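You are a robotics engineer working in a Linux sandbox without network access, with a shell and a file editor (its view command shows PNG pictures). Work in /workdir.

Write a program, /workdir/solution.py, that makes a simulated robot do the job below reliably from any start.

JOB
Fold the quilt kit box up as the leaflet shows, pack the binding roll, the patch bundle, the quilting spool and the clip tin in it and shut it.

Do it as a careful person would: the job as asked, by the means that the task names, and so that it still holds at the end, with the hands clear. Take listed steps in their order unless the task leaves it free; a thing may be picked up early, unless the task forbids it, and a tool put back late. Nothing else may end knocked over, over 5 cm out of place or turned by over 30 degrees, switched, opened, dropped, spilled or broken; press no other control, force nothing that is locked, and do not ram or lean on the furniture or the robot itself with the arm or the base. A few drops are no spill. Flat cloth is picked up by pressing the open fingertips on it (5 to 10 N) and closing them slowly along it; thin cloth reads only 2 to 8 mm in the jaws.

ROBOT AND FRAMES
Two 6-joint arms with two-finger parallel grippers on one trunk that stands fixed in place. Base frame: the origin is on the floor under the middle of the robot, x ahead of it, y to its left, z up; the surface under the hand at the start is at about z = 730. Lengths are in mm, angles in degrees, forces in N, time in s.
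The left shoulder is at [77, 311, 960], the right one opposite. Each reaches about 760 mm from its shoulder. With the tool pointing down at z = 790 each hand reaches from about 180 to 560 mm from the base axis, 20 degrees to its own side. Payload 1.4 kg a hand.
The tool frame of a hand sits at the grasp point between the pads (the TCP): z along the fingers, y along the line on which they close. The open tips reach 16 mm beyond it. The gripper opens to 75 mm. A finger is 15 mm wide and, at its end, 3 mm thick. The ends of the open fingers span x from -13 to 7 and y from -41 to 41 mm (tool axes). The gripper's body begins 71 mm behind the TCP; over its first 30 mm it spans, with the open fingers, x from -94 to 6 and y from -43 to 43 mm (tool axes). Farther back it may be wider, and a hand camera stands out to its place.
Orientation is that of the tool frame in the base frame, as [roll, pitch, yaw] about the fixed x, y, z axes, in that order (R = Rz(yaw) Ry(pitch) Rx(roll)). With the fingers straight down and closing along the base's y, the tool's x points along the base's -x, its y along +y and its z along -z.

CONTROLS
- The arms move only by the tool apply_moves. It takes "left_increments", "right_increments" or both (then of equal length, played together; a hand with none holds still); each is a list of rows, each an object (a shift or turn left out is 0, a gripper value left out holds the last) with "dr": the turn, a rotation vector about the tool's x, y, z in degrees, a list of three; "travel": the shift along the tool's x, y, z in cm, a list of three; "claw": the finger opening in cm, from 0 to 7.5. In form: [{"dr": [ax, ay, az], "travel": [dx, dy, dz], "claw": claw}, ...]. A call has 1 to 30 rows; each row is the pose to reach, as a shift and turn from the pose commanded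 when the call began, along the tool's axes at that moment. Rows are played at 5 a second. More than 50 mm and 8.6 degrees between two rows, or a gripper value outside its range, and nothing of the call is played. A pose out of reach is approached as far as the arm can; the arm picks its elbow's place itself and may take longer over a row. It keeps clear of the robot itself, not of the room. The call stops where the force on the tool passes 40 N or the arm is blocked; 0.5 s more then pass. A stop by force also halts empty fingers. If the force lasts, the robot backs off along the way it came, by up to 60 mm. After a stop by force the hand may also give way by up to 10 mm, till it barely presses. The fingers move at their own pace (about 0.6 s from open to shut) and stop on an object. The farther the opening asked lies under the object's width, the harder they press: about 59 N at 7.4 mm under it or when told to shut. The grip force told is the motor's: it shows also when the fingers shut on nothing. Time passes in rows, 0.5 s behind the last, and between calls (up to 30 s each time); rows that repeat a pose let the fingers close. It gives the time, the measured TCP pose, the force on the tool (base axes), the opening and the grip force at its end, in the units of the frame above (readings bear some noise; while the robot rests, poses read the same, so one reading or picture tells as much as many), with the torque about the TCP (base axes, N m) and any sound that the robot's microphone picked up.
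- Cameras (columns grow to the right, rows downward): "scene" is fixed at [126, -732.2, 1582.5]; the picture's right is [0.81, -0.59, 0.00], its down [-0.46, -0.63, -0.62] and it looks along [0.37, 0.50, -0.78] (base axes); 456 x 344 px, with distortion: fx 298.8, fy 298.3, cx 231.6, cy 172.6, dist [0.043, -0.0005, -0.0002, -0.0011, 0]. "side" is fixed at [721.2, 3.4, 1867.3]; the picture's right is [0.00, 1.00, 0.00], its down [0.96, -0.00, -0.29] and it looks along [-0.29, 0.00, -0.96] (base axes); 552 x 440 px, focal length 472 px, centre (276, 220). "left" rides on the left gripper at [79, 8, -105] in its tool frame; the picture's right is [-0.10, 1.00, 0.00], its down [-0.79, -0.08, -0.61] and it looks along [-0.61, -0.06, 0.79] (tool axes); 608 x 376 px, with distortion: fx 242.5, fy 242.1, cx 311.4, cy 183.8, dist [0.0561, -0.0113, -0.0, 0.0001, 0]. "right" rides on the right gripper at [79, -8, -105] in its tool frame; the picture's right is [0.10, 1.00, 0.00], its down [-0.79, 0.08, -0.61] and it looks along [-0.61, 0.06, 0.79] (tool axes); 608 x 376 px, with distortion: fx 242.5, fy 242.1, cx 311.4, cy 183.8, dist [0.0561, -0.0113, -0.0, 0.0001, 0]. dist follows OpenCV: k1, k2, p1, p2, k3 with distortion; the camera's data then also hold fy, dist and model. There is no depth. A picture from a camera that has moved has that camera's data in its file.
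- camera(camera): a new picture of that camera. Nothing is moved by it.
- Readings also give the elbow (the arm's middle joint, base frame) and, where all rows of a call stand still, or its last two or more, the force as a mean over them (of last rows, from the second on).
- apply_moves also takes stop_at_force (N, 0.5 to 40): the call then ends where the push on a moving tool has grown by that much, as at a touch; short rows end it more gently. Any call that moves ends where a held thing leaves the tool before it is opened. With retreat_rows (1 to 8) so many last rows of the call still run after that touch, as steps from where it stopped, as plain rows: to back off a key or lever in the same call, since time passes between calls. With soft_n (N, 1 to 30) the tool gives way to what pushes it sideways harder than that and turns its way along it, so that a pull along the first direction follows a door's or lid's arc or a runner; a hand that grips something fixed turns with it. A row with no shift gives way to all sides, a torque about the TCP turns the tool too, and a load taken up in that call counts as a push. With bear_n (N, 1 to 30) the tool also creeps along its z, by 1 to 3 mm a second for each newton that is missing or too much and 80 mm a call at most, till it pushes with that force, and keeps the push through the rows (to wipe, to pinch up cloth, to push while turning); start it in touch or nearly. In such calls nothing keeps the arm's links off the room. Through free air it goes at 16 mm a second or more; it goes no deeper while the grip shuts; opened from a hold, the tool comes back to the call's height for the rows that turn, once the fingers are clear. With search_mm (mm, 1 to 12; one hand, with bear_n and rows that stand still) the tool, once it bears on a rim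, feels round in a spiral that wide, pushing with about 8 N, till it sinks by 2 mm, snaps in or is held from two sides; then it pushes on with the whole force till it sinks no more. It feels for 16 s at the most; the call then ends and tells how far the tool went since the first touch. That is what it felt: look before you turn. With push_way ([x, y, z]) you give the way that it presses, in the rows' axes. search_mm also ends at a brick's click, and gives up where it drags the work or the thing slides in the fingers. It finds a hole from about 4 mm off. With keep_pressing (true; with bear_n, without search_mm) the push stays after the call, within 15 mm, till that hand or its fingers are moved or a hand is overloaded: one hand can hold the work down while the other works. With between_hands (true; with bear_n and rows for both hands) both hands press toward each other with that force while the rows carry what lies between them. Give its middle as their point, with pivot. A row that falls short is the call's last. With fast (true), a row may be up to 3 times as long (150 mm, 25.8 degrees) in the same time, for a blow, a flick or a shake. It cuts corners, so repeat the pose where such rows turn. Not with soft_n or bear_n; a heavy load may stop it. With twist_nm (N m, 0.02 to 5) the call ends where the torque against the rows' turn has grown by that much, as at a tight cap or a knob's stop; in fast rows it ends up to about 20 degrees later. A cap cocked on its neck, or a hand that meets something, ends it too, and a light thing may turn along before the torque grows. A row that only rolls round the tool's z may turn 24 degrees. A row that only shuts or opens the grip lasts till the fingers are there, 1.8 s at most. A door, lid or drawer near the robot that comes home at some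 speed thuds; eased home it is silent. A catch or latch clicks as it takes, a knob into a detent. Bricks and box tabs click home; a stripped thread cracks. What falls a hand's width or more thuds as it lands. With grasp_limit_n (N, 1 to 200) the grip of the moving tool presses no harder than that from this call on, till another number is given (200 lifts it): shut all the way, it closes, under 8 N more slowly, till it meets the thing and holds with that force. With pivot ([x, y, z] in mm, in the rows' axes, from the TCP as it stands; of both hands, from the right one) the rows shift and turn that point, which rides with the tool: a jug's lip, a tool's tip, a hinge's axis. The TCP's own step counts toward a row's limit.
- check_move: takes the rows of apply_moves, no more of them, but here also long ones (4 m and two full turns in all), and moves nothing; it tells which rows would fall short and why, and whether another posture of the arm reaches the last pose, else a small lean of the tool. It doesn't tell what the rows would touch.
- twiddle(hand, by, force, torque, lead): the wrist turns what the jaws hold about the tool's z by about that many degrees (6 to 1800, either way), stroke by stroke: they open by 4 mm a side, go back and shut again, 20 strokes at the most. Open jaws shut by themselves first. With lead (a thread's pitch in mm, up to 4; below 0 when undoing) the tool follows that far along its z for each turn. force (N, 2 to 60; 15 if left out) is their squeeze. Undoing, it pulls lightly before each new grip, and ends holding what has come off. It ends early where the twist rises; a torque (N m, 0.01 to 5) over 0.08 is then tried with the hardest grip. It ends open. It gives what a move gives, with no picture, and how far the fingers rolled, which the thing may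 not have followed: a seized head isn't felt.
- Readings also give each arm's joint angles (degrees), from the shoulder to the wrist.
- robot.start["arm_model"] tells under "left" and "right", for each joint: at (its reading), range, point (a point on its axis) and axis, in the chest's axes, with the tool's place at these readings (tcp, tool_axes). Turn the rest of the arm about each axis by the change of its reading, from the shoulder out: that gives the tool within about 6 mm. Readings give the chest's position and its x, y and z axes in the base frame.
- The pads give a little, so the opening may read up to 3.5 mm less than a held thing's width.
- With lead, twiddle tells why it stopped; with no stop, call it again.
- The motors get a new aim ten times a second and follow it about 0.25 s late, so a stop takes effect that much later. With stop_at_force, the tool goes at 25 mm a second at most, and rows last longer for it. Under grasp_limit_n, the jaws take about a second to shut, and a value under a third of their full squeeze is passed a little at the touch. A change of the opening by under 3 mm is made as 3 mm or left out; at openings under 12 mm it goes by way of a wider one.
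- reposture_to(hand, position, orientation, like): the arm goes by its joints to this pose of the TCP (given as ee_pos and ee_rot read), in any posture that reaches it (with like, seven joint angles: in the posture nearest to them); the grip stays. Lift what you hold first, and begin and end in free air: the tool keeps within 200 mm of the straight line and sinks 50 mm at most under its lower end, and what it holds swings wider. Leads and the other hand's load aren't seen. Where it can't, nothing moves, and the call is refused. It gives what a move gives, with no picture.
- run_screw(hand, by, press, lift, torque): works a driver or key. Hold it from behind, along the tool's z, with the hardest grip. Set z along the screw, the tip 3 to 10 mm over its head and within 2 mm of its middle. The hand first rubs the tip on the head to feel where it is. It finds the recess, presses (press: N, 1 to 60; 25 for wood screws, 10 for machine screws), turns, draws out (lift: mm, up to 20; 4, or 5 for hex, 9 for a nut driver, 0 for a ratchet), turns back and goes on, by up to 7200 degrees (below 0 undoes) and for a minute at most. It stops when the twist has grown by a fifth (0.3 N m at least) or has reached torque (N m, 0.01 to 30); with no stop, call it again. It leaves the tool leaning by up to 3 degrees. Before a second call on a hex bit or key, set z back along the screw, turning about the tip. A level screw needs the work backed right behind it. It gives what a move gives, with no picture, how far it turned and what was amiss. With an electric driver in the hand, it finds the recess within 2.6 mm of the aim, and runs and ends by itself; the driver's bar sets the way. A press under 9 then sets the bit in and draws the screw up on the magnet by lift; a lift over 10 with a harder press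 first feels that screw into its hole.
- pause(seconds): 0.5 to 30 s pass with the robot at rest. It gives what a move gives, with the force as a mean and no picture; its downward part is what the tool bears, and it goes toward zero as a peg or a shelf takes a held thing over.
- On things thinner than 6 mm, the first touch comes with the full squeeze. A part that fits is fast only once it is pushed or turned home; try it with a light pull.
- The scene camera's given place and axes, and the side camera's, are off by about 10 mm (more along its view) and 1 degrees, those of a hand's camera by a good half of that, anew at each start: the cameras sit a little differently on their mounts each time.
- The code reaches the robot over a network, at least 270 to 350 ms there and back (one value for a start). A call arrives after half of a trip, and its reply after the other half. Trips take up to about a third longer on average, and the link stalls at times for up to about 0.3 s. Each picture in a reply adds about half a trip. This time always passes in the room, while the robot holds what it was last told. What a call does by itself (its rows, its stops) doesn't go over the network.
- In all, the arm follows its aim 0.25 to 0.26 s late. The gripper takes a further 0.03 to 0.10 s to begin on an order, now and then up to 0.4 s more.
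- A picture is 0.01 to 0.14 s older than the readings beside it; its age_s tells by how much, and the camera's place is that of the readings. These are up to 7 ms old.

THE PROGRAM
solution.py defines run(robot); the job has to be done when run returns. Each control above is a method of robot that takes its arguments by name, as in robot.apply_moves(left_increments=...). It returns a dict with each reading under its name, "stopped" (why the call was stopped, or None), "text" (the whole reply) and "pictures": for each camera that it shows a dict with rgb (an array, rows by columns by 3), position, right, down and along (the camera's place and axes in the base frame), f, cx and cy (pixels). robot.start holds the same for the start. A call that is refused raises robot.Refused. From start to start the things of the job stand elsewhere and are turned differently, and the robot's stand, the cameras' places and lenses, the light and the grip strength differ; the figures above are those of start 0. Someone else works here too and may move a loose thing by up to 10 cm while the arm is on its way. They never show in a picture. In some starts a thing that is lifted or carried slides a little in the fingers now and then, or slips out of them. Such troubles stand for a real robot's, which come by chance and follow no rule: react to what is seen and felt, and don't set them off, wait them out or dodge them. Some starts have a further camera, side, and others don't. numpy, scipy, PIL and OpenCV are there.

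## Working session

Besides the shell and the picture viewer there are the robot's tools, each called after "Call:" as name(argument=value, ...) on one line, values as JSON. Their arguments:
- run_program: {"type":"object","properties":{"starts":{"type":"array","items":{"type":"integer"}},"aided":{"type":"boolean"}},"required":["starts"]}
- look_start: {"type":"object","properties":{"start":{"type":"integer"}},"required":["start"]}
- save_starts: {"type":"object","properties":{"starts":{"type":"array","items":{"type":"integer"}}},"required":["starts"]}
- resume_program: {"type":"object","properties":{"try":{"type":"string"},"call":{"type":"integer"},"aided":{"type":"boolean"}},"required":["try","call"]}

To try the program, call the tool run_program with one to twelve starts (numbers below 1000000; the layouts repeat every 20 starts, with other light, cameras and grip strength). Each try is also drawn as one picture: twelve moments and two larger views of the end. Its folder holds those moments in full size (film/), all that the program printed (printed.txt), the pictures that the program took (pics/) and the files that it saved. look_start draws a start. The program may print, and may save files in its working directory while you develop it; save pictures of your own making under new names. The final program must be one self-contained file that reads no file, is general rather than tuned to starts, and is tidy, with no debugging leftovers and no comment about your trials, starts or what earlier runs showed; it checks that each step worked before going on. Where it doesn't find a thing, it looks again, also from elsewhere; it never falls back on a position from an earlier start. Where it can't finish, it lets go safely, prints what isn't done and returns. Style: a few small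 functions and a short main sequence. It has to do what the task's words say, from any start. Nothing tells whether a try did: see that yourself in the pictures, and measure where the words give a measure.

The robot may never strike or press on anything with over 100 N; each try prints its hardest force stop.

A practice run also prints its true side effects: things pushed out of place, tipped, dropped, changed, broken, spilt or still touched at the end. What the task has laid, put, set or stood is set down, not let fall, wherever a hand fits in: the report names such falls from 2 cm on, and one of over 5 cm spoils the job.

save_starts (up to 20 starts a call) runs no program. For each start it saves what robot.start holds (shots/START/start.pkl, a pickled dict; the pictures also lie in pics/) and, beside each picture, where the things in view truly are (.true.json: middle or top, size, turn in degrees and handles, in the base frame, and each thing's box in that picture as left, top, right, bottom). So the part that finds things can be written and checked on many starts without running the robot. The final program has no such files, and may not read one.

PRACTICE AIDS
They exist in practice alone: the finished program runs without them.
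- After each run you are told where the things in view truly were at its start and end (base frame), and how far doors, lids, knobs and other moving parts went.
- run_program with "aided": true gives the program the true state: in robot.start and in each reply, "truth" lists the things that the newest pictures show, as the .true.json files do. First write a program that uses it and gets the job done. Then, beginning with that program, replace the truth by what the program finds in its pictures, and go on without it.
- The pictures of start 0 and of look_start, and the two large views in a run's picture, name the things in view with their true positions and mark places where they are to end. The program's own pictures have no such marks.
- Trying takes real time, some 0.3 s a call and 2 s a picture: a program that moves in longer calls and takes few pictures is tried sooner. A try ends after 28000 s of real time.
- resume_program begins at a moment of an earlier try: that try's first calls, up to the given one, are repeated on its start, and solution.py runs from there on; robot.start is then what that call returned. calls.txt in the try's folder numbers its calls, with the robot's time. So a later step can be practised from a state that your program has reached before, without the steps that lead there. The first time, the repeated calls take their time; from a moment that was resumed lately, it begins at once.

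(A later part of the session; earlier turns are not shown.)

Call:
run_program(starts=[3000,3002,3004,3005,3007,3011,3013,3016,3018,3019], aided=true)

```text
start 3000: the program ran to its end; ended at 1486 s after 768 calls; force stops 1, the hardest at 40 N; side effects: none; picture: runs/132_start3000/film.png
truly, at the start (base frame, mm): quilt kit box middle [444.0, -228.0, 731.0], turned 164.0 degrees; binding roll middle [417.0, 137.0, 753.0], turned -15.0 degrees; quilt kit box inside top [444.0, -229.0, 733.0], turned 164.0 degrees; patch bundle middle [510.0, 241.0, 749.0], turned -11.0 degrees; quilting spool middle [493.0, 145.0, 755.0], turned -15.0 degrees; clip tin middle [436.0, 238.0, 747.0], turned -18.0 degrees; quilt kit box right side middle [330.0, -194.0, 731.0], turned to 0.0 degrees (shut 90.0, open 0.0); quilt kit box right front ear middle [361.0, -89.0, 731.0], turned to -0.0 degrees (shut 90.0, open 0.0); quilt kit box front wall middle [475.0, -123.0, 731.0], turned to -0.0 degrees (shut 90.0, open 0.0); quilt kit box wall top middle [483.0, -95.0, 731.0], turned to -0.0 degrees (shut 90.0, open 0.0); quilt kit box inner wall middle [491.0, -69.0, 731.0], turned to -0.0 degrees (shut 90.0, open 0.0); quilt kit box right back ear middle [300.0, -299.0, 731.0], turned to 0.0 degrees (shut 90.0, open 0.0); quilt kit box back wall middle [413.0, -332.0, 731.0], turned to -0.0 degrees (shut 90.0, open 0.0); quilt kit box left side middle [558.0, -261.0, 731.0], turned to 0.0 degrees (shut 90.0, open 0.0); quilt kit box left front ear middle [589.0, -155.0, 731.0], turned to -0.0 degrees (shut 90.0, open 0.0); quilt kit box right lid wing middle [279.0, -405.0, 731.0], turned to 0.0 degrees (shut 90.0, open 0.0)
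truly, at the end (base frame, mm): quilt kit box middle [368.0, -115.0, 731.0], turned 178.0 degrees; binding roll middle [330.0, -154.0, 748.0], turned -41.0 degrees; quilt kit box inside top [368.0, -117.0, 733.0], turned 178.0 degrees; patch bundle middle [408.0, -89.0, 744.0], turned -92.0 degrees; quilting spool middle [406.0, -155.0, 750.0], turned -51.0 degrees; clip tin middle [334.0, -92.0, 742.0], turned 178.0 degrees; quilt kit box lid middle [368.0, -122.0, 781.0], turned to 93.1 degrees (shut 90.0, open 0.0); quilt kit box back wall middle [365.0, -200.0, 757.0], turned to 87.5 degrees (shut 90.0, open 0.0); quilt kit box left back ear middle [431.0, -198.0, 757.0], turned to 89.7 degrees (shut 90.0, open 0.0); quilt kit box right back ear middle [300.0, -194.0, 757.0], turned to 89.7 degrees (shut 90.0, open 0.0); quilt kit box left lid wing middle [457.0, -122.0, 761.0], turned to 89.9 degrees (shut 90.0, open 0.0); quilt kit box right lid wing middle [279.0, -116.0, 761.0], turned to 89.1 degrees (shut 90.0, open 0.0); quilt kit box left side middle [462.0, -119.0, 757.0], turned to 89.6 degrees (shut 90.0, open 0.0); quilt kit box right side middle [275.0, -112.0, 757.0], turned to 89.5 degrees (shut 90.0, open 0.0); quilt kit box wall top middle [371.0, -34.0, 782.0], turned to 83.8 degrees (shut 90.0, open 0.0); quilt kit box lid flap middle [371.0, -43.0, 759.0], turned to 86.6 degrees (shut 90.0, open 0.0)
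truly, parts that move: quilt kit box right side turns from 90 (shut) to 0 (open) degrees: 0 at the start, 0 to 149.9 on the way, 89.5 at the end; quilt kit box right front ear turns from 90 (shut) to 0 (open) degrees: -0 at the start, -35.6 to 165.8 on the way, 89.6 at the end; quilt kit box front wall turns from 90 (shut) to 0 (open) degrees: -0 at the start, -0.1 to 90.6 on the way, 89.5 at the end; quilt kit box wall top turns from 90 (shut) to 0 (open) degrees: -0 at the start, -0.2 to 89.9 on the way, 83.8 at the end; quilt kit box inner wall turns from 90 (shut) to 0 (open) degrees: -0 at the start, -0 to 127.8 on the way, 95.3 at the end; quilt kit box right back ear turns from 90 (shut) to 0 (open) degrees: 0 at the start, -36.1 to 172 on the way, 89.7 at the end; quilt kit box back wall turns from 90 (shut) to 0 (open) degrees: -0 at the start, -0.7 to 90.6 on the way, 87.5 at the end; quilt kit box left side turns from 90 (shut) to 0 (open) degrees: 0 at the start, 0 to 151.3 on the way, 89.6 at the end
FAILED the lid is not shut flush

start 3002: the program ran to its end; ended at 1540 s after 785 calls; force stops 0; side effects: none; picture: runs/132_start3002/film.png
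truly, at the start (base frame, mm): quilt kit box middle [454.0, -306.0, 731.0], turned -174.0 degrees; binding roll middle [410.0, 123.0, 753.0], turned -115.0 degrees; quilt kit box inside top [454.0, -308.0, 733.0], turned -174.0 degrees; patch bundle middle [496.0, 13.0, 749.0], turned -111.0 degrees; quilting spool middle [404.0, 46.0, 755.0], turned -115.0 degrees; clip tin middle [505.0, 86.0, 747.0], turned -118.0 degrees; quilt kit box right front ear middle [324.0, -210.0, 731.0], turned to -0.0 degrees (shut 90.0, open 0.0); quilt kit box front wall middle [442.0, -198.0, 731.0], turned to -0.0 degrees (shut 90.0, open 0.0); quilt kit box wall top middle [439.0, -169.0, 731.0], turned to -0.0 degrees (shut 90.0, open 0.0); quilt kit box right side middle [336.0, -319.0, 731.0], turned to 0.0 degrees (shut 90.0, open 0.0); quilt kit box inner wall middle [436.0, -142.0, 731.0], turned to -0.0 degrees (shut 90.0, open 0.0); quilt kit box right back ear middle [347.0, -427.0, 731.0], turned to 0.0 degrees (shut 90.0, open 0.0); quilt kit box left front ear middle [560.0, -184.0, 731.0], turned to -0.0 degrees (shut 90.0, open 0.0); quilt kit box back wall middle [465.0, -415.0, 731.0], turned to -0.0 degrees (shut 90.0, open 0.0); quilt kit box left side middle [572.0, -294.0, 731.0], turned to 0.0 degrees (shut 90.0, open 0.0); parts board middle [453.0, 68.0, 734.0], turned -115.0 degrees
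truly, at the end (base frame, mm): quilt kit box middle [355.0, -135.0, 731.0], turned 179.0 degrees; binding roll middle [315.0, -168.0, 748.0], turned -147.0 degrees; quilt kit box inside top [355.0, -137.0, 733.0], turned 179.0 degrees; patch bundle middle [393.0, -107.0, 744.0], turned 179.0 degrees; quilting spool middle [393.0, -176.0, 750.0], turned -149.0 degrees; clip tin middle [320.0, -111.0, 742.0], turned 178.0 degrees; quilt kit box lid middle [355.0, -142.0, 781.0], turned to 92.8 degrees (shut 90.0, open 0.0); quilt kit box back wall middle [354.0, -221.0, 757.0], turned to 87.6 degrees (shut 90.0, open 0.0); quilt kit box right back ear middle [288.0, -215.0, 757.0], turned to 90.4 degrees (shut 90.0, open 0.0); quilt kit box left back ear middle [420.0, -217.0, 757.0], turned to 90.3 degrees (shut 90.0, open 0.0); quilt kit box right lid wing middle [266.0, -138.0, 762.0], turned to 89.0 degrees (shut 90.0, open 0.0); quilt kit box left lid wing middle [445.0, -141.0, 762.0], turned to 89.0 degrees (shut 90.0, open 0.0); quilt kit box right side middle [262.0, -134.0, 757.0], turned to 89.8 degrees (shut 90.0, open 0.0); quilt kit box left side middle [449.0, -137.0, 757.0], turned to 89.4 degrees (shut 90.0, open 0.0); quilt kit box wall top middle [357.0, -54.0, 782.0], turned to 82.1 degrees (shut 90.0, open 0.0); quilt kit box lid flap middle [357.0, -63.0, 760.0], turned to 86.9 degrees (shut 90.0, open 0.0)
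truly, parts that move: quilt kit box right front ear turns from 90 (shut) to 0 (open) degrees: -0 at the start, -37.3 to 170.7 on the way, 89.6 at the end; quilt kit box front wall turns from 90 (shut) to 0 (open) degrees: -0 at the start, -0.1 to 90.6 on the way, 89.5 at the end; quilt kit box wall top turns from 90 (shut) to 0 (open) degrees: -0 at the start, -0.2 to 89.8 on the way, 82.1 at the end; quilt kit box right side turns from 90 (shut) to 0 (open) degrees: 0 at the start, 0 to 150.3 on the way, 89.8 at the end; quilt kit box inner wall turns from 90 (shut) to 0 (open) degrees: -0 at the start, -0 to 127.9 on the way, 97 at the end; quilt kit box right back ear turns from 90 (shut) to 0 (open) degrees: 0 at the start, -37.8 to 172 on the way, 90.4 at the end; quilt kit box left front ear turns from 90 (shut) to 0 (open) degrees: -0 at the start, -42.5 to 172 on the way, 89.6 at the end; quilt kit box back wall turns from 90 (shut) to 0 (open) degrees: -0 at the start, -0.2 to 90.6 on the way, 87.6 at the end

start 3004: the program ran to its end; ended at 1576 s after 812 calls; force stops 1, the hardest at 40 N; side effects: none; picture: runs/132_start3004/film.png
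truly, at the start (base frame, mm): quilt kit box middle [360.0, -198.0, 731.0], turned 173.0 degrees; binding roll middle [342.0, 88.0, 753.0], turned 45.0 degrees; quilt kit box inside top [360.0, -200.0, 733.0], turned 173.0 degrees; patch bundle middle [300.0, 222.0, 749.0], turned 49.0 degrees; quilting spool middle [374.0, 158.0, 755.0], turned 45.0 degrees; clip tin middle [266.0, 157.0, 747.0], turned 42.0 degrees; parts board middle [321.0, 155.0, 734.0], turned 45.0 degrees; quilt kit box inner wall middle [380.0, -34.0, 731.0], turned to -0.0 degrees (shut 90.0, open 0.0); quilt kit box wall top middle [377.0, -62.0, 731.0], turned to -0.0 degrees (shut 90.0, open 0.0); quilt kit box right front ear middle [256.0, -75.0, 731.0], turned to -0.0 degrees (shut 90.0, open 0.0); quilt kit box right side middle [243.0, -184.0, 731.0], turned to 0.0 degrees (shut 90.0, open 0.0); quilt kit box front wall middle [373.0, -90.0, 731.0], turned to -0.0 degrees (shut 90.0, open 0.0); quilt kit box right back ear middle [230.0, -292.0, 731.0], turned to 0.0 degrees (shut 90.0, open 0.0); quilt kit box left front ear middle [491.0, -103.0, 731.0], turned to -0.0 degrees (shut 90.0, open 0.0); quilt kit box back wall middle [347.0, -307.0, 731.0], turned to -0.0 degrees (shut 90.0, open 0.0); quilt kit box left side middle [478.0, -213.0, 731.0], turned to 0.0 degrees (shut 90.0, open 0.0)
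truly, at the end (base frame, mm): quilt kit box middle [371.0, -108.0, 731.0], turned 180.0 degrees; binding roll middle [329.0, -141.0, 748.0], turned 18.0 degrees; quilt kit box inside top [371.0, -109.0, 733.0], turned 180.0 degrees; patch bundle middle [406.0, -81.0, 744.0], turned -89.0 degrees; quilting spool middle [407.0, -146.0, 750.0], turned 13.0 degrees; clip tin middle [331.0, -80.0, 742.0], turned 0.0 degrees; quilt kit box lid middle [371.0, -115.0, 779.0], turned to 93.6 degrees (shut 90.0, open 0.0); quilt kit box back wall middle [371.0, -193.0, 757.0], turned to 87.9 degrees (shut 90.0, open 0.0); quilt kit box right back ear middle [305.0, -187.0, 757.0], turned to 92.0 degrees (shut 90.0, open 0.0); quilt kit box left back ear middle [436.0, -188.0, 756.0], turned to 92.3 degrees (shut 90.0, open 0.0); quilt kit box right lid wing middle [282.0, -111.0, 760.0], turned to 89.6 degrees (shut 90.0, open 0.0); quilt kit box left lid wing middle [461.0, -112.0, 760.0], turned to 88.0 degrees (shut 90.0, open 0.0); quilt kit box right side middle [278.0, -107.0, 757.0], turned to 89.9 degrees (shut 90.0, open 0.0); quilt kit box left side middle [465.0, -108.0, 757.0], turned to 90.6 degrees (shut 90.0, open 0.0); quilt kit box wall top middle [372.0, -27.0, 782.0], turned to 87.3 degrees (shut 90.0, open 0.0); quilt kit box lid flap middle [372.0, -35.0, 757.0], turned to 86.2 degrees (shut 90.0, open 0.0)
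truly, parts that move: quilt kit box inner wall turns from 90 (shut) to 0 (open) degrees: -0 at the start, -0 to 128.8 on the way, 91.9 at the end; quilt kit box wall top turns from 90 (shut) to 0 (open) degrees: -0 at the start, -0.3 to 89.6 on the way, 87.3 at the end; quilt kit box right front ear turns from 90 (shut) to 0 (open) degrees: -0 at the start, -30.6 to 170.4 on the way, 89.6 at the end; quilt kit box right side turns from 90 (shut) to 0 (open) degrees: 0 at the start, 0 to 148.7 on the way, 89.9 at the end; quilt kit box front wall turns from 90 (shut) to 0 (open) degrees: -0 at the start, -0.1 to 90.6 on the way, 89.4 at the end; quilt kit box right back ear turns from 90 (shut) to 0 (open) degrees: 0 at the start, -31.1 to 172 on the way, 92 at the end; quilt kit box left front ear turns from 90 (shut) to 0 (open) degrees: -0 at the start, -40.6 to 172 on the way, 89.6 at the end; quilt kit box back wall turns from 90 (shut) to 0 (open) degrees: -0 at the start, -0.7 to 90.6 on the way, 87.9 at the end

start 3005: the program ran to its end; ended at 592 s after 285 calls; force stops 1, the hardest at 40 N; side effects: none; picture: runs/132_start3005/film.png
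truly, at the start (base frame, mm): quilt kit box middle [393.0, -274.0, 731.0], turned 164.0 degrees; binding roll middle [449.0, 57.0, 753.0], turned 119.0 degrees; quilt kit box inside top [392.0, -276.0, 733.0], turned 164.0 degrees; patch bundle middle [310.0, 54.0, 749.0], turned 123.0 degrees; quilting spool middle [391.0, 108.0, 755.0], turned 119.0 degrees; clip tin middle [362.0, 3.0, 747.0], turned 116.0 degrees; quilt kit box right side middle [279.0, -242.0, 731.0], turned to 0.0 degrees (shut 90.0, open 0.0); quilt kit box front wall middle [422.0, -169.0, 731.0], turned to -0.0 degrees (shut 90.0, open 0.0); parts board middle [379.0, 56.0, 734.0], turned 119.0 degrees; quilt kit box back wall middle [363.0, -380.0, 731.0], turned to -0.0 degrees (shut 90.0, open 0.0); quilt kit box right front ear middle [308.0, -137.0, 731.0], turned to -0.0 degrees (shut 90.0, open 0.0); quilt kit box wall top middle [430.0, -142.0, 731.0], turned to -0.0 degrees (shut 90.0, open 0.0); quilt kit box right back ear middle [250.0, -347.0, 731.0], turned to 0.0 degrees (shut 90.0, open 0.0); quilt kit box left side middle [507.0, -306.0, 731.0], turned to 0.0 degrees (shut 90.0, open 0.0); quilt kit box inner wall middle [437.0, -115.0, 731.0], turned to -0.0 degrees (shut 90.0, open 0.0); quilt kit box left front ear middle [537.0, -200.0, 731.0], turned to -0.0 degrees (shut 90.0, open 0.0)
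truly, at the end (base frame, mm): quilt kit box middle [368.0, -274.0, 732.0], turned -180.0 degrees; binding roll middle [449.0, 57.0, 753.0], turned 119.0 degrees; quilt kit box inside top [368.0, -276.0, 733.0], turned -180.0 degrees; patch bundle middle [310.0, 54.0, 749.0], turned 123.0 degrees; quilting spool middle [391.0, 108.0, 755.0], turned 119.0 degrees; clip tin middle [362.0, 3.0, 747.0], turned 116.0 degrees; quilt kit box inner wall middle [368.0, -112.0, 743.0], turned to 28.6 degrees (shut 90.0, open 0.0); quilt kit box wall top middle [368.0, -136.0, 732.0], turned to -0.0 degrees (shut 90.0, open 0.0); quilt kit box front wall middle [368.0, -165.0, 732.0], turned to 0.1 degrees (shut 90.0, open 0.0); quilt kit box right front ear middle [263.0, -166.0, 756.0], turned to -19.1 degrees (shut 90.0, open 0.0); quilt kit box left front ear middle [472.0, -166.0, 756.0], turned to -21.1 degrees (shut 90.0, open 0.0); quilt kit box right back ear middle [300.0, -363.0, 758.0], turned to 74.0 degrees (shut 90.0, open 0.0); parts board middle [379.0, 56.0, 734.0], turned 119.0 degrees; quilt kit box back wall middle [369.0, -383.0, 732.0], turned to -0.0 degrees (shut 90.0, open 0.0); quilt kit box lid middle [369.0, -487.0, 731.0], turned to -0.0 degrees (shut 90.0, open 0.0); quilt kit box left back ear middle [473.0, -380.0, 756.0], turned to -21.4 degrees (shut 90.0, open 0.0)
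truly, parts that move: quilt kit box right side turns from 90 (shut) to 0 (open) degrees: 0 at the start, 0 to 150.3 on the way, 85.7 at the end; quilt kit box front wall turns from 90 (shut) to 0 (open) degrees: -0 at the start, -0.1 to 0.1 on the way, 0.1 at the end; quilt kit box back wall turns from 90 (shut) to 0 (open) degrees: -0 at the start, -0.4 to 1 on the way, -0 at the end; quilt kit box right front ear turns from 90 (shut) to 0 (open) degrees: -0 at the start, -37.3 to -0 on the way, -19.1 at the end; quilt kit box wall top turns from 90 (shut) to 0 (open) degrees: -0 at the start, -0.3 to 6.9 on the way, -0 at the end; quilt kit box right back ear turns from 90 (shut) to 0 (open) degrees: 0 at the start, -37.8 to 145 on the way, 74 at the end; quilt kit box left side turns from 90 (shut) to 0 (open) degrees: 0 at the start, 0 to 151 on the way, 89.4 at the end; quilt kit box inner wall turns from 90 (shut) to 0 (open) degrees: -0 at the start, -0 to 61.6 on the way, 28.6 at the end
FAILED it does not stay folded at back ear+

start 3007: the program ran to its end; ended at 1549 s after 780 calls; force stops 0; side effects: none; picture: runs/132_start3007/film.png
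truly, at the start (base frame, mm): quilt kit box middle [414.0, -75.0, 731.0], turned -169.0 degrees; binding roll middle [575.0, 288.0, 753.0], turned 117.0 degrees; quilt kit box inside top [414.0, -77.0, 733.0], turned -169.0 degrees; patch bundle middle [435.0, 288.0, 749.0], turned 121.0 degrees; quilting spool middle [518.0, 339.0, 755.0], turned 117.0 degrees; clip tin middle [487.0, 236.0, 747.0], turned 114.0 degrees; quilt kit box right front ear middle [276.0, 10.0, 731.0], turned to -0.0 degrees (shut 90.0, open 0.0); quilt kit box right side middle [298.0, -98.0, 731.0], turned to 0.0 degrees (shut 90.0, open 0.0); quilt kit box front wall middle [393.0, 32.0, 731.0], turned to -0.0 degrees (shut 90.0, open 0.0); quilt kit box wall top middle [387.0, 60.0, 731.0], turned to -0.0 degrees (shut 90.0, open 0.0); quilt kit box inner wall middle [382.0, 87.0, 731.0], turned to -0.0 degrees (shut 90.0, open 0.0); quilt kit box right back ear middle [319.0, -205.0, 731.0], turned to 0.0 degrees (shut 90.0, open 0.0); parts board middle [505.0, 288.0, 734.0], turned 117.0 degrees; quilt kit box back wall middle [435.0, -182.0, 731.0], turned to -0.0 degrees (shut 90.0, open 0.0); quilt kit box left front ear middle [509.0, 56.0, 731.0], turned to -0.0 degrees (shut 90.0, open 0.0); quilt kit box left side middle [530.0, -52.0, 731.0], turned to 0.0 degrees (shut 90.0, open 0.0)
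truly, at the end (base frame, mm): quilt kit box middle [363.0, -119.0, 731.0], turned 178.0 degrees; binding roll middle [322.0, -161.0, 748.0], turned 86.0 degrees; quilt kit box inside top [363.0, -121.0, 733.0], turned 178.0 degrees; patch bundle middle [401.0, -92.0, 744.0], turned 88.0 degrees; quilting spool middle [396.0, -157.0, 750.0], turned 93.0 degrees; clip tin middle [325.0, -98.0, 742.0], turned -3.0 degrees; quilt kit box lid middle [362.0, -126.0, 780.0], turned to 93.5 degrees (shut 90.0, open 0.0); quilt kit box back wall middle [359.0, -204.0, 757.0], turned to 87.6 degrees (shut 90.0, open 0.0); quilt kit box right back ear middle [294.0, -197.0, 756.0], turned to 90.2 degrees (shut 90.0, open 0.0); quilt kit box left back ear middle [425.0, -203.0, 757.0], turned to 90.1 degrees (shut 90.0, open 0.0); quilt kit box right lid wing middle [273.0, -120.0, 760.0], turned to 89.2 degrees (shut 90.0, open 0.0); quilt kit box left lid wing middle [452.0, -127.0, 760.0], turned to 89.6 degrees (shut 90.0, open 0.0); quilt kit box right side middle [269.0, -115.0, 757.0], turned to 90.3 degrees (shut 90.0, open 0.0); quilt kit box left side middle [456.0, -123.0, 757.0], turned to 89.4 degrees (shut 90.0, open 0.0); quilt kit box wall top middle [366.0, -38.0, 782.0], turned to 82.4 degrees (shut 90.0, open 0.0); quilt kit box lid flap middle [366.0, -47.0, 758.0], turned to 86.2 degrees (shut 90.0, open 0.0)
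truly, parts that move: quilt kit box right front ear turns from 90 (shut) to 0 (open) degrees: -0 at the start, -33 to 169 on the way, 89.6 at the end; quilt kit box right side turns from 90 (shut) to 0 (open) degrees: 0 at the start, 0 to 149.3 on the way, 90.3 at the end; quilt kit box front wall turns from 90 (shut) to 0 (open) degrees: -0 at the start, -0.1 to 90.6 on the way, 89.5 at the end; quilt kit box wall top turns from 90 (shut) to 0 (open) degrees: -0 at the start, -0.2 to 90 on the way, 82.4 at the end; quilt kit box inner wall turns from 90 (shut) to 0 (open) degrees: -0 at the start, -0 to 129.1 on the way, 96.7 at the end; quilt kit box right back ear turns from 90 (shut) to 0 (open) degrees: 0 at the start, -33.5 to 172 on the way, 90.2 at the end; quilt kit box back wall turns from 90 (shut) to 0 (open) degrees: -0 at the start, -0.8 to 90.5 on the way, 87.6 at the end; quilt kit box left front ear turns from 90 (shut) to 0 (open) degrees: -0 at the start, -41 to 172 on the way, 89.6 at the end

start 3011: the program ran to its end; ended at 649 s after 319 calls; force stops 1, the hardest at 40 N; side effects: none; picture: runs/132_start3011/film.png
truly, at the start (base frame, mm): quilt kit box middle [354.0, -296.0, 731.0], turned -174.0 degrees; binding roll middle [389.0, 32.0, 753.0], turned 100.0 degrees; quilt kit box inside top [354.0, -298.0, 733.0], turned -174.0 degrees; patch bundle middle [256.0, 74.0, 749.0], turned 104.0 degrees; quilting spool middle [350.0, 99.0, 755.0], turned 100.0 degrees; clip tin middle [290.0, 9.0, 747.0], turned 97.0 degrees; parts board middle [323.0, 53.0, 734.0], turned 100.0 degrees; quilt kit box right front ear middle [224.0, -198.0, 731.0], turned to -0.0 degrees (shut 90.0, open 0.0); quilt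 kit box front wall middle [342.0, -187.0, 731.0], turned to -0.0 degrees (shut 90.0, open 0.0); quilt kit box wall top middle [340.0, -159.0, 731.0], turned to -0.0 degrees (shut 90.0, open 0.0); quilt kit box inner wall middle [337.0, -131.0, 731.0], turned to -0.0 degrees (shut 90.0, open 0.0); quilt kit box right side middle [235.0, -308.0, 731.0], turned to 0.0 degrees (shut 90.0, open 0.0); quilt kit box left front ear middle [460.0, -174.0, 731.0], turned to -0.0 degrees (shut 90.0, open 0.0); quilt kit box left side middle [472.0, -284.0, 731.0], turned to 0.0 degrees (shut 90.0, open 0.0); quilt kit box right back ear middle [247.0, -416.0, 731.0], turned to 0.0 degrees (shut 90.0, open 0.0); quilt kit box back wall middle [365.0, -405.0, 731.0], turned to -0.0 degrees (shut 90.0, open 0.0)
truly, at the end (base frame, mm): quilt kit box middle [378.0, -269.0, 732.0], turned 179.0 degrees; binding roll middle [389.0, 32.0, 753.0], turned 100.0 degrees; quilt kit box inside top [378.0, -271.0, 733.0], turned 179.0 degrees; patch bundle middle [256.0, 74.0, 749.0], turned 104.0 degrees; quilting spool middle [350.0, 99.0, 755.0], turned 100.0 degrees; clip tin middle [290.0, 9.0, 747.0], turned 97.0 degrees; quilt kit box inner wall middle [379.0, -107.0, 744.0], turned to 29.4 degrees (shut 90.0, open 0.0); quilt kit box wall top middle [379.0, -131.0, 732.0], turned to -0.0 degrees (shut 90.0, open 0.0); quilt kit box front wall middle [379.0, -160.0, 732.0], turned to 0.0 degrees (shut 90.0, open 0.0); quilt kit box right front ear middle [274.0, -160.0, 756.0], turned to -17.7 degrees (shut 90.0, open 0.0); quilt kit box left front ear middle [484.0, -162.0, 756.0], turned to -22.6 degrees (shut 90.0, open 0.0); quilt kit box right back ear middle [309.0, -354.0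, 759.0], turned to 79.1 degrees (shut 90.0, open 0.0); parts board middle [323.0, 53.0, 734.0], turned 100.0 degrees; quilt kit box back wall middle [377.0, -378.0, 732.0], turned to 0.0 degrees (shut 90.0, open 0.0); quilt kit box lid middle [376.0, -482.0, 731.0], turned to -0.0 degrees (shut 90.0, open 0.0); quilt kit box left back ear middle [480.0, -377.0, 756.0], turned to -19.2 degrees (shut 90.0, open 0.0)
truly, parts that move: quilt kit box right front ear turns from 90 (shut) to 0 (open) degrees: -0 at the start, -35.2 to -0 on the way, -17.7 at the end; quilt kit box front wall turns from 90 (shut) to 0 (open) degrees: -0 at the start, -0.1 to 0.1 on the way, 0 at the end; quilt kit box wall top turns from 90 (shut) to 0 (open) degrees: -0 at the start, -0.2 to 7.4 on the way, -0 at the end; quilt kit box inner wall turns from 90 (shut) to 0 (open) degrees: -0 at the start, -0 to 62.6 on the way, 29.4 at the end; quilt kit box right side turns from 90 (shut) to 0 (open) degrees: 0 at the start, 0 to 149.8 on the way, 85.3 at the end; quilt kit box left front ear turns from 90 (shut) to 0 (open) degrees: -0 at the start, -42.9 to -0 on the way, -22.6 at the end; quilt kit box left side turns from 90 (shut) to 0 (open) degrees: 0 at the start, 0 to 151.7 on the way, 89.4 at the end; quilt kit box right back ear turns from 90 (shut) to 0 (open) degrees: 0 at the start, -35.7 to 146.9 on the way, 79.1 at the end
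FAILED it does not stay folded at back ear+

start 3013: the program ran to its end; ended at 1533 s after 770 calls; force stops 0; side effects: none; picture: runs/132_start3013/film.png
truly, at the start (base frame, mm): quilt kit box middle [462.0, -176.0, 731.0], turned -170.0 degrees; binding roll middle [388.0, 179.0, 753.0], turned -98.0 degrees; quilt kit box inside top [462.0, -178.0, 733.0], turned -170.0 degrees; patch bundle middle [502.0, 98.0, 749.0], turned -94.0 degrees; quilting spool middle [405.0, 104.0, 755.0], turned -98.0 degrees; clip tin middle [490.0, 170.0, 747.0], turned -101.0 degrees; quilt kit box right side middle [345.0, -196.0, 731.0], turned to 0.0 degrees (shut 90.0, open 0.0); parts board middle [445.0, 138.0, 734.0], turned -98.0 degrees; quilt kit box right front ear middle [326.0, -88.0, 731.0], turned to -0.0 degrees (shut 90.0, open 0.0); quilt kit box right back ear middle [363.0, -303.0, 731.0], turned to 0.0 degrees (shut 90.0, open 0.0); quilt kit box front wall middle [443.0, -68.0, 731.0], turned to -0.0 degrees (shut 90.0, open 0.0); quilt kit box wall top middle [438.0, -40.0, 731.0], turned to -0.0 degrees (shut 90.0, open 0.0); quilt kit box back wall middle [480.0, -284.0, 731.0], turned to -0.0 degrees (shut 90.0, open 0.0); quilt kit box inner wall middle [434.0, -13.0, 731.0], turned to -0.0 degrees (shut 90.0, open 0.0); quilt kit box left side middle [579.0, -156.0, 731.0], turned to 0.0 degrees (shut 90.0, open 0.0); quilt kit box left front ear middle [560.0, -48.0, 731.0], turned to -0.0 degrees (shut 90.0, open 0.0)
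truly, at the end (base frame, mm): quilt kit box middle [377.0, -111.0, 731.0], turned 178.0 degrees; binding roll middle [339.0, -155.0, 748.0], turned -124.0 degrees; quilt kit box inside top [377.0, -113.0, 733.0], turned 178.0 degrees; patch bundle middle [416.0, -87.0, 744.0], turned -92.0 degrees; quilting spool middle [408.0, -149.0, 750.0], turned -134.0 degrees; clip tin middle [337.0, -86.0, 742.0], turned 179.0 degrees; quilt kit box lid middle [377.0, -118.0, 780.0], turned to 93.2 degrees (shut 90.0, open 0.0); quilt kit box back wall middle [374.0, -196.0, 757.0], turned to 88.1 degrees (shut 90.0, open 0.0); quilt kit box right back ear middle [309.0, -188.0, 757.0], turned to 93.8 degrees (shut 90.0, open 0.0); quilt kit box left back ear middle [440.0, -192.0, 757.0], turned to 93.9 degrees (shut 90.0, open 0.0); quilt kit box right lid wing middle [288.0, -112.0, 760.0], turned to 89.4 degrees (shut 90.0, open 0.0); quilt kit box left lid wing middle [466.0, -118.0, 760.0], turned to 89.6 degrees (shut 90.0, open 0.0); quilt kit box right side middle [283.0, -109.0, 757.0], turned to 89.5 degrees (shut 90.0, open 0.0); quilt kit box left side middle [470.0, -114.0, 757.0], turned to 89.8 degrees (shut 90.0, open 0.0); quilt kit box wall top middle [379.0, -30.0, 782.0], turned to 83.3 degrees (shut 90.0, open 0.0); quilt kit box lid flap middle [379.0, -39.0, 757.0], turned to 86.6 degrees (shut 90.0, open 0.0)
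truly, parts that move: quilt kit box right side turns from 90 (shut) to 0 (open) degrees: 0 at the start, 0 to 149.7 on the way, 89.5 at the end; quilt kit box right front ear turns from 90 (shut) to 0 (open) degrees: -0 at the start, -35 to 171.4 on the way, 89.6 at the end; quilt kit box right back ear turns from 90 (shut) to 0 (open) degrees: 0 at the start, -35.5 to 172 on the way, 93.8 at the end; quilt kit box front wall turns from 90 (shut) to 0 (open) degrees: -0 at the start, -0.3 to 90.7 on the way, 89.5 at the end; quilt kit box wall top turns from 90 (shut) to 0 (open) degrees: -0 at the start, -0.2 to 89.7 on the way, 83.3 at the end; quilt kit box back wall turns from 90 (shut) to 0 (open) degrees: -0 at the start, -0.1 to 90.6 on the way, 88.1 at the end; quilt kit box inner wall turns from 90 (shut) to 0 (open) degrees: -0 at the start, -0 to 127.1 on the way, 95.8 at the end; quilt kit box left side turns from 90 (shut) to 0 (open) degrees: 0 at the start, 0 to 151.2 on the way, 89.8 at the end

start 3016: the program ran to its end; ended at 1477 s after 759 calls; force stops 0; side effects: none; picture: runs/132_start3016/film.png
truly, at the start (base frame, mm): quilt kit box middle [431.0, -170.0, 731.0], turned 176.0 degrees; binding roll middle [299.0, 189.0, 753.0], turned -90.0 degrees; quilt kit box inside top [431.0, -172.0, 733.0], turned 176.0 degrees; patch bundle middle [423.0, 125.0, 749.0], turned -86.0 degrees; quilting spool middle [326.0, 117.0, 755.0], turned -90.0 degrees; clip tin middle [401.0, 195.0, 747.0], turned -93.0 degrees; parts board middle [361.0, 157.0, 734.0], turned -90.0 degrees; quilt kit box right front ear middle [321.0, -52.0, 731.0], turned to -0.0 degrees (shut 90.0, open 0.0); quilt kit box right side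 middle [313.0, -161.0, 731.0], turned to 0.0 degrees (shut 90.0, open 0.0); quilt kit box inner wall middle [444.0, -5.0, 731.0], turned to -0.0 degrees (shut 90.0, open 0.0); quilt kit box wall top middle [441.0, -33.0, 731.0], turned to -0.0 degrees (shut 90.0, open 0.0); quilt kit box front wall middle [439.0, -61.0, 731.0], turned to -0.0 degrees (shut 90.0, open 0.0); quilt kit box right back ear middle [305.0, -270.0, 731.0], turned to 0.0 degrees (shut 90.0, open 0.0); quilt kit box back wall middle [423.0, -279.0, 731.0], turned to -0.0 degrees (shut 90.0, open 0.0); quilt kit box left front ear middle [558.0, -69.0, 731.0], turned to -0.0 degrees (shut 90.0, open 0.0); quilt kit box right lid wing middle [307.0, -378.0, 731.0], turned to 0.0 degrees (shut 90.0, open 0.0)
truly, at the end (base frame, mm): quilt kit box middle [368.0, -119.0, 731.0], turned 180.0 degrees; binding roll middle [328.0, -158.0, 748.0], turned -125.0 degrees; quilt kit box inside top [368.0, -121.0, 733.0], turned 180.0 degrees; patch bundle middle [407.0, -96.0, 744.0], turned -90.0 degrees; quilting spool middle [402.0, -153.0, 750.0], turned -124.0 degrees; clip tin middle [332.0, -94.0, 742.0], turned 180.0 degrees; quilt kit box lid middle [368.0, -126.0, 781.0], turned to 93.0 degrees (shut 90.0, open 0.0); quilt kit box back wall middle [367.0, -204.0, 757.0], turned to 87.5 degrees (shut 90.0, open 0.0); quilt kit box right back ear middle [302.0, -199.0, 757.0], turned to 89.8 degrees (shut 90.0, open 0.0); quilt kit box left back ear middle [433.0, -200.0, 757.0], turned to 89.9 degrees (shut 90.0, open 0.0); quilt kit box right lid wing middle [279.0, -123.0, 761.0], turned to 89.7 degrees (shut 90.0, open 0.0); quilt kit box left lid wing middle [457.0, -124.0, 761.0], turned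 to 89.6 degrees (shut 90.0, open 0.0); quilt kit box right side middle [274.0, -119.0, 757.0], turned to 89.4 degrees (shut 90.0, open 0.0); quilt kit box left side middle [461.0, -120.0, 757.0], turned to 89.8 degrees (shut 90.0, open 0.0); quilt kit box wall top middle [368.0, -38.0, 782.0], turned to 84.5 degrees (shut 90.0, open 0.0); quilt kit box lid flap middle [368.0, -46.0, 759.0], turned to 86.7 degrees (shut 90.0, open 0.0)
truly, parts that move: quilt kit box right front ear turns from 90 (shut) to 0 (open) degrees: -0 at the start, -34.7 to 169.1 on the way, 89.6 at the end; quilt kit box right side turns from 90 (shut) to 0 (open) degrees: 0 at the start, 0 to 149.7 on the way, 89.4 at the end; quilt kit box inner wall turns from 90 (shut) to 0 (open) degrees: -0 at the start, -0 to 127.8 on the way, 94.7 at the end; quilt kit box wall top turns from 90 (shut) to 0 (open) degrees: -0 at the start, -0.3 to 90 on the way, 84.5 at the end; quilt kit box front wall turns from 90 (shut) to 0 (open) degrees: -0 at the start, -0.1 to 90.6 on the way, 89.4 at the end; quilt kit box right back ear turns from 90 (shut) to 0 (open) degrees: 0 at the start, -35.2 to 172 on the way, 89.8 at the end; quilt kit box back wall turns from 90 (shut) to 0 (open) degrees: -0 at the start, -0.5 to 90.6 on the way, 87.5 at the end; quilt kit box left front ear turns from 90 (shut) to 0 (open) degrees: -0 at the start, -41.4 to 172 on the way, 89.6 at the end

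start 3018: the program ran to its end; ended at 1516 s after 770 calls; force stops 0; side effects: none; picture: runs/132_start3018/film.png
truly, at the start (base frame, mm): quilt kit box middle [443.0, -172.0, 731.0], turned 166.0 degrees; binding roll middle [469.0, 133.0, 753.0], turned 5.0 degrees; quilt kit box inside top [443.0, -173.0, 733.0], turned 166.0 degrees; patch bundle middle [522.0, 262.0, 749.0], turned 9.0 degrees; quilting spool middle [539.0, 166.0, 755.0], turned 5.0 degrees; clip tin middle [454.0, 234.0, 747.0], turned 2.0 degrees; quilt kit box right side middle [328.0, -142.0, 731.0], turned to 0.0 degrees (shut 90.0, open 0.0); quilt kit box right front ear middle [356.0, -36.0, 731.0], turned to -0.0 degrees (shut 90.0, open 0.0); parts board middle [496.0, 198.0, 734.0], turned 5.0 degrees; quilt kit box right back ear middle [302.0, -248.0, 731.0], turned to 0.0 degrees (shut 90.0, open 0.0); quilt kit box front wall middle [470.0, -66.0, 731.0], turned to -0.0 degrees (shut 90.0, open 0.0); quilt kit box wall top middle [477.0, -38.0, 731.0], turned to -0.0 degrees (shut 90.0, open 0.0); quilt kit box inner wall middle [484.0, -11.0, 731.0], turned to -0.0 degrees (shut 90.0, open 0.0); quilt kit box back wall middle [416.0, -278.0, 731.0], turned to -0.0 degrees (shut 90.0, open 0.0); quilt kit box right lid wing middle [285.0, -355.0, 731.0], turned to 0.0 degrees (shut 90.0, open 0.0); quilt kit box left side middle [558.0, -201.0, 731.0], turned to 0.0 degrees (shut 90.0, open 0.0)
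truly, at the end (base frame, mm): quilt kit box middle [376.0, -108.0, 731.0], turned 178.0 degrees; binding roll middle [339.0, -141.0, 748.0], turned -21.0 degrees; quilt kit box inside top [376.0, -110.0, 733.0], turned 178.0 degrees; patch bundle middle [412.0, -85.0, 744.0], turned -92.0 degrees; quilting spool middle [408.0, -143.0, 750.0], turned -33.0 degrees; clip tin middle [339.0, -81.0, 742.0], turned -3.0 degrees; quilt kit box lid middle [376.0, -115.0, 781.0], turned to 92.6 degrees (shut 90.0, open 0.0); quilt kit box back wall middle [374.0, -193.0, 757.0], turned to 87.5 degrees (shut 90.0, open 0.0); quilt kit box right back ear middle [308.0, -187.0, 757.0], turned to 89.9 degrees (shut 90.0, open 0.0); quilt kit box left back ear middle [439.0, -191.0, 757.0], turned to 89.8 degrees (shut 90.0, open 0.0); quilt kit box right lid wing middle [287.0, -109.0, 762.0], turned to 89.8 degrees (shut 90.0, open 0.0); quilt kit box left lid wing middle [465.0, -115.0, 762.0], turned to 89.6 degrees (shut 90.0, open 0.0); quilt kit box right side middle [283.0, -105.0, 757.0], turned to 89.6 degrees (shut 90.0, open 0.0); quilt kit box left side middle [470.0, -111.0, 757.0], turned to 89.7 degrees (shut 90.0, open 0.0); quilt kit box wall top middle [379.0, -27.0, 782.0], turned to 82.5 degrees (shut 90.0, open 0.0); quilt kit box lid flap middle [379.0, -35.0, 761.0], turned to 87.1 degrees (shut 90.0, open 0.0)
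truly, parts that move: quilt kit box right side turns from 90 (shut) to 0 (open) degrees: 0 at the start, 0 to 149.4 on the way, 89.6 at the end; quilt kit box right front ear turns from 90 (shut) to 0 (open) degrees: -0 at the start, -33.4 to 171.6 on the way, 89.6 at the end; quilt kit box right back ear turns from 90 (shut) to 0 (open) degrees: 0 at the start, -33.9 to 172 on the way, 89.9 at the end; quilt kit box front wall turns from 90 (shut) to 0 (open) degrees: -0 at the start, -0.1 to 90.6 on the way, 89.5 at the end; quilt kit box wall top turns from 90 (shut) to 0 (open) degrees: -0 at the start, -0.3 to 89.8 on the way, 82.5 at the end; quilt kit box inner wall turns from 90 (shut) to 0 (open) degrees: -0 at the start, -0 to 128.9 on the way, 96.7 at the end; quilt kit box back wall turns from 90 (shut) to 0 (open) degrees: -0 at the start, -0.6 to 90.6 on the way, 87.5 at the end; quilt kit box right lid wing turns from 90 (shut) to 0 (open) degrees: 0 at the start, 0 to 150.7 on the way, 89.8 at the end

start 3019: the program ran to its end; ended at 1538 s after 766 calls; force stops 0; side effects: none; picture: runs/132_start3019/film.png
truly, at the start (base frame, mm): quilt kit box middle [471.0, -255.0, 731.0], turned -169.0 degrees; binding roll middle [512.0, 194.0, 753.0], turned -118.0 degrees; quilt kit box inside top [472.0, -257.0, 733.0], turned -169.0 degrees; patch bundle middle [592.0, 79.0, 749.0], turned -114.0 degrees; quilting spool middle [503.0, 117.0, 755.0], turned -118.0 degrees; clip tin middle [605.0, 152.0, 747.0], turned -121.0 degrees; quilt kit box right front ear middle [334.0, -170.0, 731.0], turned to -0.0 degrees (shut 90.0, open 0.0); quilt kit box front wall middle [450.0, -148.0, 731.0], turned to -0.0 degrees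 (shut 90.0, open 0.0); quilt kit box right side middle [355.0, -278.0, 731.0], turned to 0.0 degrees (shut 90.0, open 0.0); quilt kit box wall top middle [445.0, -120.0, 731.0], turned to -0.0 degrees (shut 90.0, open 0.0); quilt kit box inner wall middle [440.0, -93.0, 731.0], turned to -0.0 degrees (shut 90.0, open 0.0); quilt kit box right back ear middle [376.0, -385.0, 731.0], turned to 0.0 degrees (shut 90.0, open 0.0); quilt kit box left front ear middle [567.0, -124.0, 731.0], turned to -0.0 degrees (shut 90.0, open 0.0); quilt kit box back wall middle [492.0, -362.0, 731.0], turned to -0.0 degrees (shut 90.0, open 0.0); quilt kit box left side middle [588.0, -232.0, 731.0], turned to 0.0 degrees (shut 90.0, open 0.0); quilt kit box left back ear middle [609.0, -339.0, 731.0], turned to 0.0 degrees (shut 90.0, open 0.0)
truly, at the end (base frame, mm): quilt kit box middle [370.0, -119.0, 731.0], turned 178.0 degrees; binding roll middle [331.0, -156.0, 748.0], turned -145.0 degrees; quilt kit box inside top [370.0, -121.0, 733.0], turned 178.0 degrees; patch bundle middle [412.0, -97.0, 744.0], turned 178.0 degrees; quilting spool middle [405.0, -154.0, 750.0], turned -133.0 degrees; clip tin middle [329.0, -92.0, 742.0], turned 178.0 degrees; quilt kit box lid middle [370.0, -126.0, 780.0], turned to 93.2 degrees (shut 90.0, open 0.0); quilt kit box back wall middle [367.0, -204.0, 757.0], turned to 87.5 degrees (shut 90.0, open 0.0); quilt kit box left back ear middle [432.0, -202.0, 756.0], turned to 90.0 degrees (shut 90.0, open 0.0); quilt kit box right back ear middle [302.0, -198.0, 756.0], turned to 89.8 degrees (shut 90.0, open 0.0); quilt kit box left lid wing middle [459.0, -126.0, 761.0], turned to 89.3 degrees (shut 90.0, open 0.0); quilt kit box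 right lid wing middle [280.0, -120.0, 761.0], turned to 89.1 degrees (shut 90.0, open 0.0); quilt kit box left side middle [463.0, -122.0, 757.0], turned to 90.9 degrees (shut 90.0, open 0.0); quilt kit box right side middle [276.0, -116.0, 757.0], turned to 90.2 degrees (shut 90.0, open 0.0); quilt kit box wall top middle [372.0, -38.0, 782.0], turned to 83.8 degrees (shut 90.0, open 0.0); quilt kit box lid flap middle [372.0, -46.0, 759.0], turned to 86.5 degrees (shut 90.0, open 0.0)
truly, parts that move: quilt kit box right front ear turns from 90 (shut) to 0 (open) degrees: -0 at the start, -34.3 to 171.5 on the way, 89.6 at the end; quilt kit box front wall turns from 90 (shut) to 0 (open) degrees: -0 at the start, -0.1 to 90.6 on the way, 89.5 at the end; quilt kit box right side turns from 90 (shut) to 0 (open) degrees: 0 at the start, 0 to 149.6 on the way, 90.2 at the end; quilt kit box wall top turns from 90 (shut) to 0 (open) degrees: -0 at the start, -0.3 to 89.6 on the way, 83.8 at the end; quilt kit box inner wall turns from 90 (shut) to 0 (open) degrees: -0 at the start, -0 to 127.6 on the way, 95.3 at the end; quilt kit box right back ear turns from 90 (shut) to 0 (open) degrees: 0 at the start, -34.8 to 172 on the way, 89.8 at the end; quilt kit box left front ear turns from 90 (shut) to 0 (open) degrees: -0 at the start, -42 to 171.7 on the way, 89.6 at the end; quilt kit box back wall turns from 90 (shut) to 0 (open) degrees: -0 at the start, -0.8 to 90.5 on the way, 87.5 at the end
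```

```bash
cd /workdir && grep -n "back ear+\|^!\|short of\|hold l" runs/132_start3005/out.txt | sed -e 's/  */ /g; s/\[ /[/g' | cut -c1-190 | tail -42; echo; tail -12 runs/132_start3000/out.txt | cut -c1-250
```

```text
25:short of [] [91]
41:138 bend 62 10 r [100.9 -8.8 2.7] F [2. -1. 12.] w 3.1 g 60 side+=147 front ear+=-20 back ear+=-21 d [0.6 -4. 0.2] 
42:139 held r [100. -9.1 1.2] F [2. -2. 9.] w 2.1 g 60 side+=151 front ear+=-40 back ear+=-41 d [0.6 -4. 0.2] 
43:141 back r [93.4 -4.3 2.4] F [-8. -1. 1.] w 2.1 g 60 side+=90 front ear+=-21 back ear+=-21 d [-1.4 3. 0.7] 1
46:short of [] [92]
60:196 hold l [-0.4 39.3 5.7] F [-6. 9. 11.] w 0.0 g 35 top=-0 inner=29 d [1. -3.1 -0. ] 
61:197 hold l [-0.5 38.7 6.3] F [-3. 5. 18.] w 0.0 g 35 d [1. -3.1 -0. ] 
62:! 201 right ['right hand out of reach, approached as far as the arm can: row 3 (row 3: joint 4 at its end (1 is at the shoulder); short by 12.0 mm and 5.0 degrees)']
63:204 back ear+ 55 r [140.9 -122.5 21. ] F [4. 4. 11.] w 0.0 g 46 d [1. -3.1 -0. ] 
72:short of ['back ear+'] [-20, 61]
73:230 hold l [0.9 39.3 5.8] F [-3. 5. 9.] w 0.0 g 34 d [3.4 1.2 -0.1] 
74:231 hold l [1.6 39.4 6.6] F [-4. 6. 19.] w 0.0 g 34 d [3.4 0.2 -0.1] 
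75:! 234 right ['stopped in row 5 (right hand): the force on the tool passed its limit at 40 N (the readings are from after the stop); the commanded pose is now the me']
77:236 back ear+ 62 r [147.9 -127.1 18.3] F [1. 8. 12.] w 0.0 g 0 d [3.4 0.2 -0.1] 
80:short of ['back ear+'] [-20, 60]
81:250 hold l [-0.4 41.7 5.9] F [-3. 5. 11.] w 0.0 g 34 d [3.5 1. -0. ] 
82:251 hold l [-1.8 40.6 6.8] F [-5. 7. 21.] w 0.0 g 34 d [3.5 1. -0. ] 
83:! 255 right ['right hand out of reach, approached as far as the arm can: row 3 (row 3: joint 4 at its end (1 is at the shoulder); short by 12.0 mm and 5.0 degrees)']
84:258 back ear+ 56 r [141. -122.2 20.6] F [-3. 10. 13.] w 0.0 g 30 d [3.5 -0. -0. ] 
87:short of ['back ear+'] [-20, 59]
88:270 hold l [2.9 38.3 5.9] F [-9. 11. 12.] w 0.0 g 35 d [4.8 -0.3 -0.6] 
89:271 hold l [3.5 38. 6.9] F [-3. 6. 20.] w 0.0 g 34 d [4.8 -0.3 -0.6] 
90:! 275 right ['right hand out of reach, approached as far as the arm can: row 3 (row 3: joint 4 at its end (1 is at the shoulder); short by 12.0 mm and 5.0 degrees)']
91:278 back ear+ 56 r [141.7 -122.7 18.8] F [-4. 11. 12.] w 0.0 g 34 d [4.8 -1.3 -0.6] 
94:short of ['back ear+'] [-20, 58]
95:FAILED it does not stay folded at back ear+

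752 tuck 26 102 [-2.6  2.1 -4. ] [-0.1 -5.2 -2.9] l [ 2.5 64.2 94.7] F [-7.  8.  3.] w 35.1 g 0 tuck=104 d [ 7.2  2.2 -0.6] 
753 tuck 25 102 [-2.7  3.2 -5.3] [-0.3 -4.9 -3.5] l [ 2.6 63.7 93.3] F [2. 3. 5.] w 35.1 g 1 lid=62 d [ 7.2  2.2 -0.6] 
754 tuck 21 102 [0.9 1.2 0. ] [-0.2 -4.  -3.3] l [-1.  67.7 77.4] F [1. 3. 4.] w 35.1 g 1 lid=68 d [ 7.2  2.2 -0.6] 
755 tuck 17 102 [2.1 0.4 1.6] [-0.  -3.2 -3. ] l [-2.3 70.  65.2] F [1. 2. 4.] w 35.1 g 1 lid=73 d [ 7.2  2.2 -0.6] 
756 tuck 12 100 [ 2.4  0.4 -0.7] [ 0.3 -3.2 -3.2] l [-2.6 71.8 53.8] F [-0.  1.  5.] w 35.1 g 0 lid=78 tuck=101 d [ 7.2  2.2 -0.6] 
757 clear l [-0.8 46.4 77.8] F [ 8. -6. -1.] w 56.0 g 0 tuck=96 d [ 7.2  3.2 -0.2] 
758 press [ 0.   0.7 -2. ] l [-3.4 51.1 68.8] F [-0. -2.  4.] w 56.0 g 0 lid=84 tuck=94 d [ 7.2  3.2 -0.2] 
759 press [ 0.   0.6 -1.7] l [-3.4 51.8 61.2] F [ 1. -2.  4.] w 55.7 g 0 lid=87 tuck=92 d [ 7.2  3.2 -0.2] 
760 press [ 0.   0.7 -2. ] l [-4.3 52.8 52.3] F [ 1. -1.  4.] w 55.7 g 0 lid=91 tuck=89 d [ 7.2  3.2 -0.2] 
761 down l [-4.9 53.1 51.8] F [-0. -1.  3.] w 55.7 g 0  d [ 7.2  3.2 -0.2] 
DBG -3 DBG 14 DBG -202 DBG 8 DBG -54 768 look r 171 5 [ 363.9 -116.9   -1.5] moved [-3.2  2.9  0.2] d [10.5  1.3 -0.3] top=89(84) inner=89(95) back=92(88) lid=84(93) tuck=56(87) back ear-=86(90) wing-=-15(89) back ear+=86(90)
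FAILED the lid is not shut flush
```

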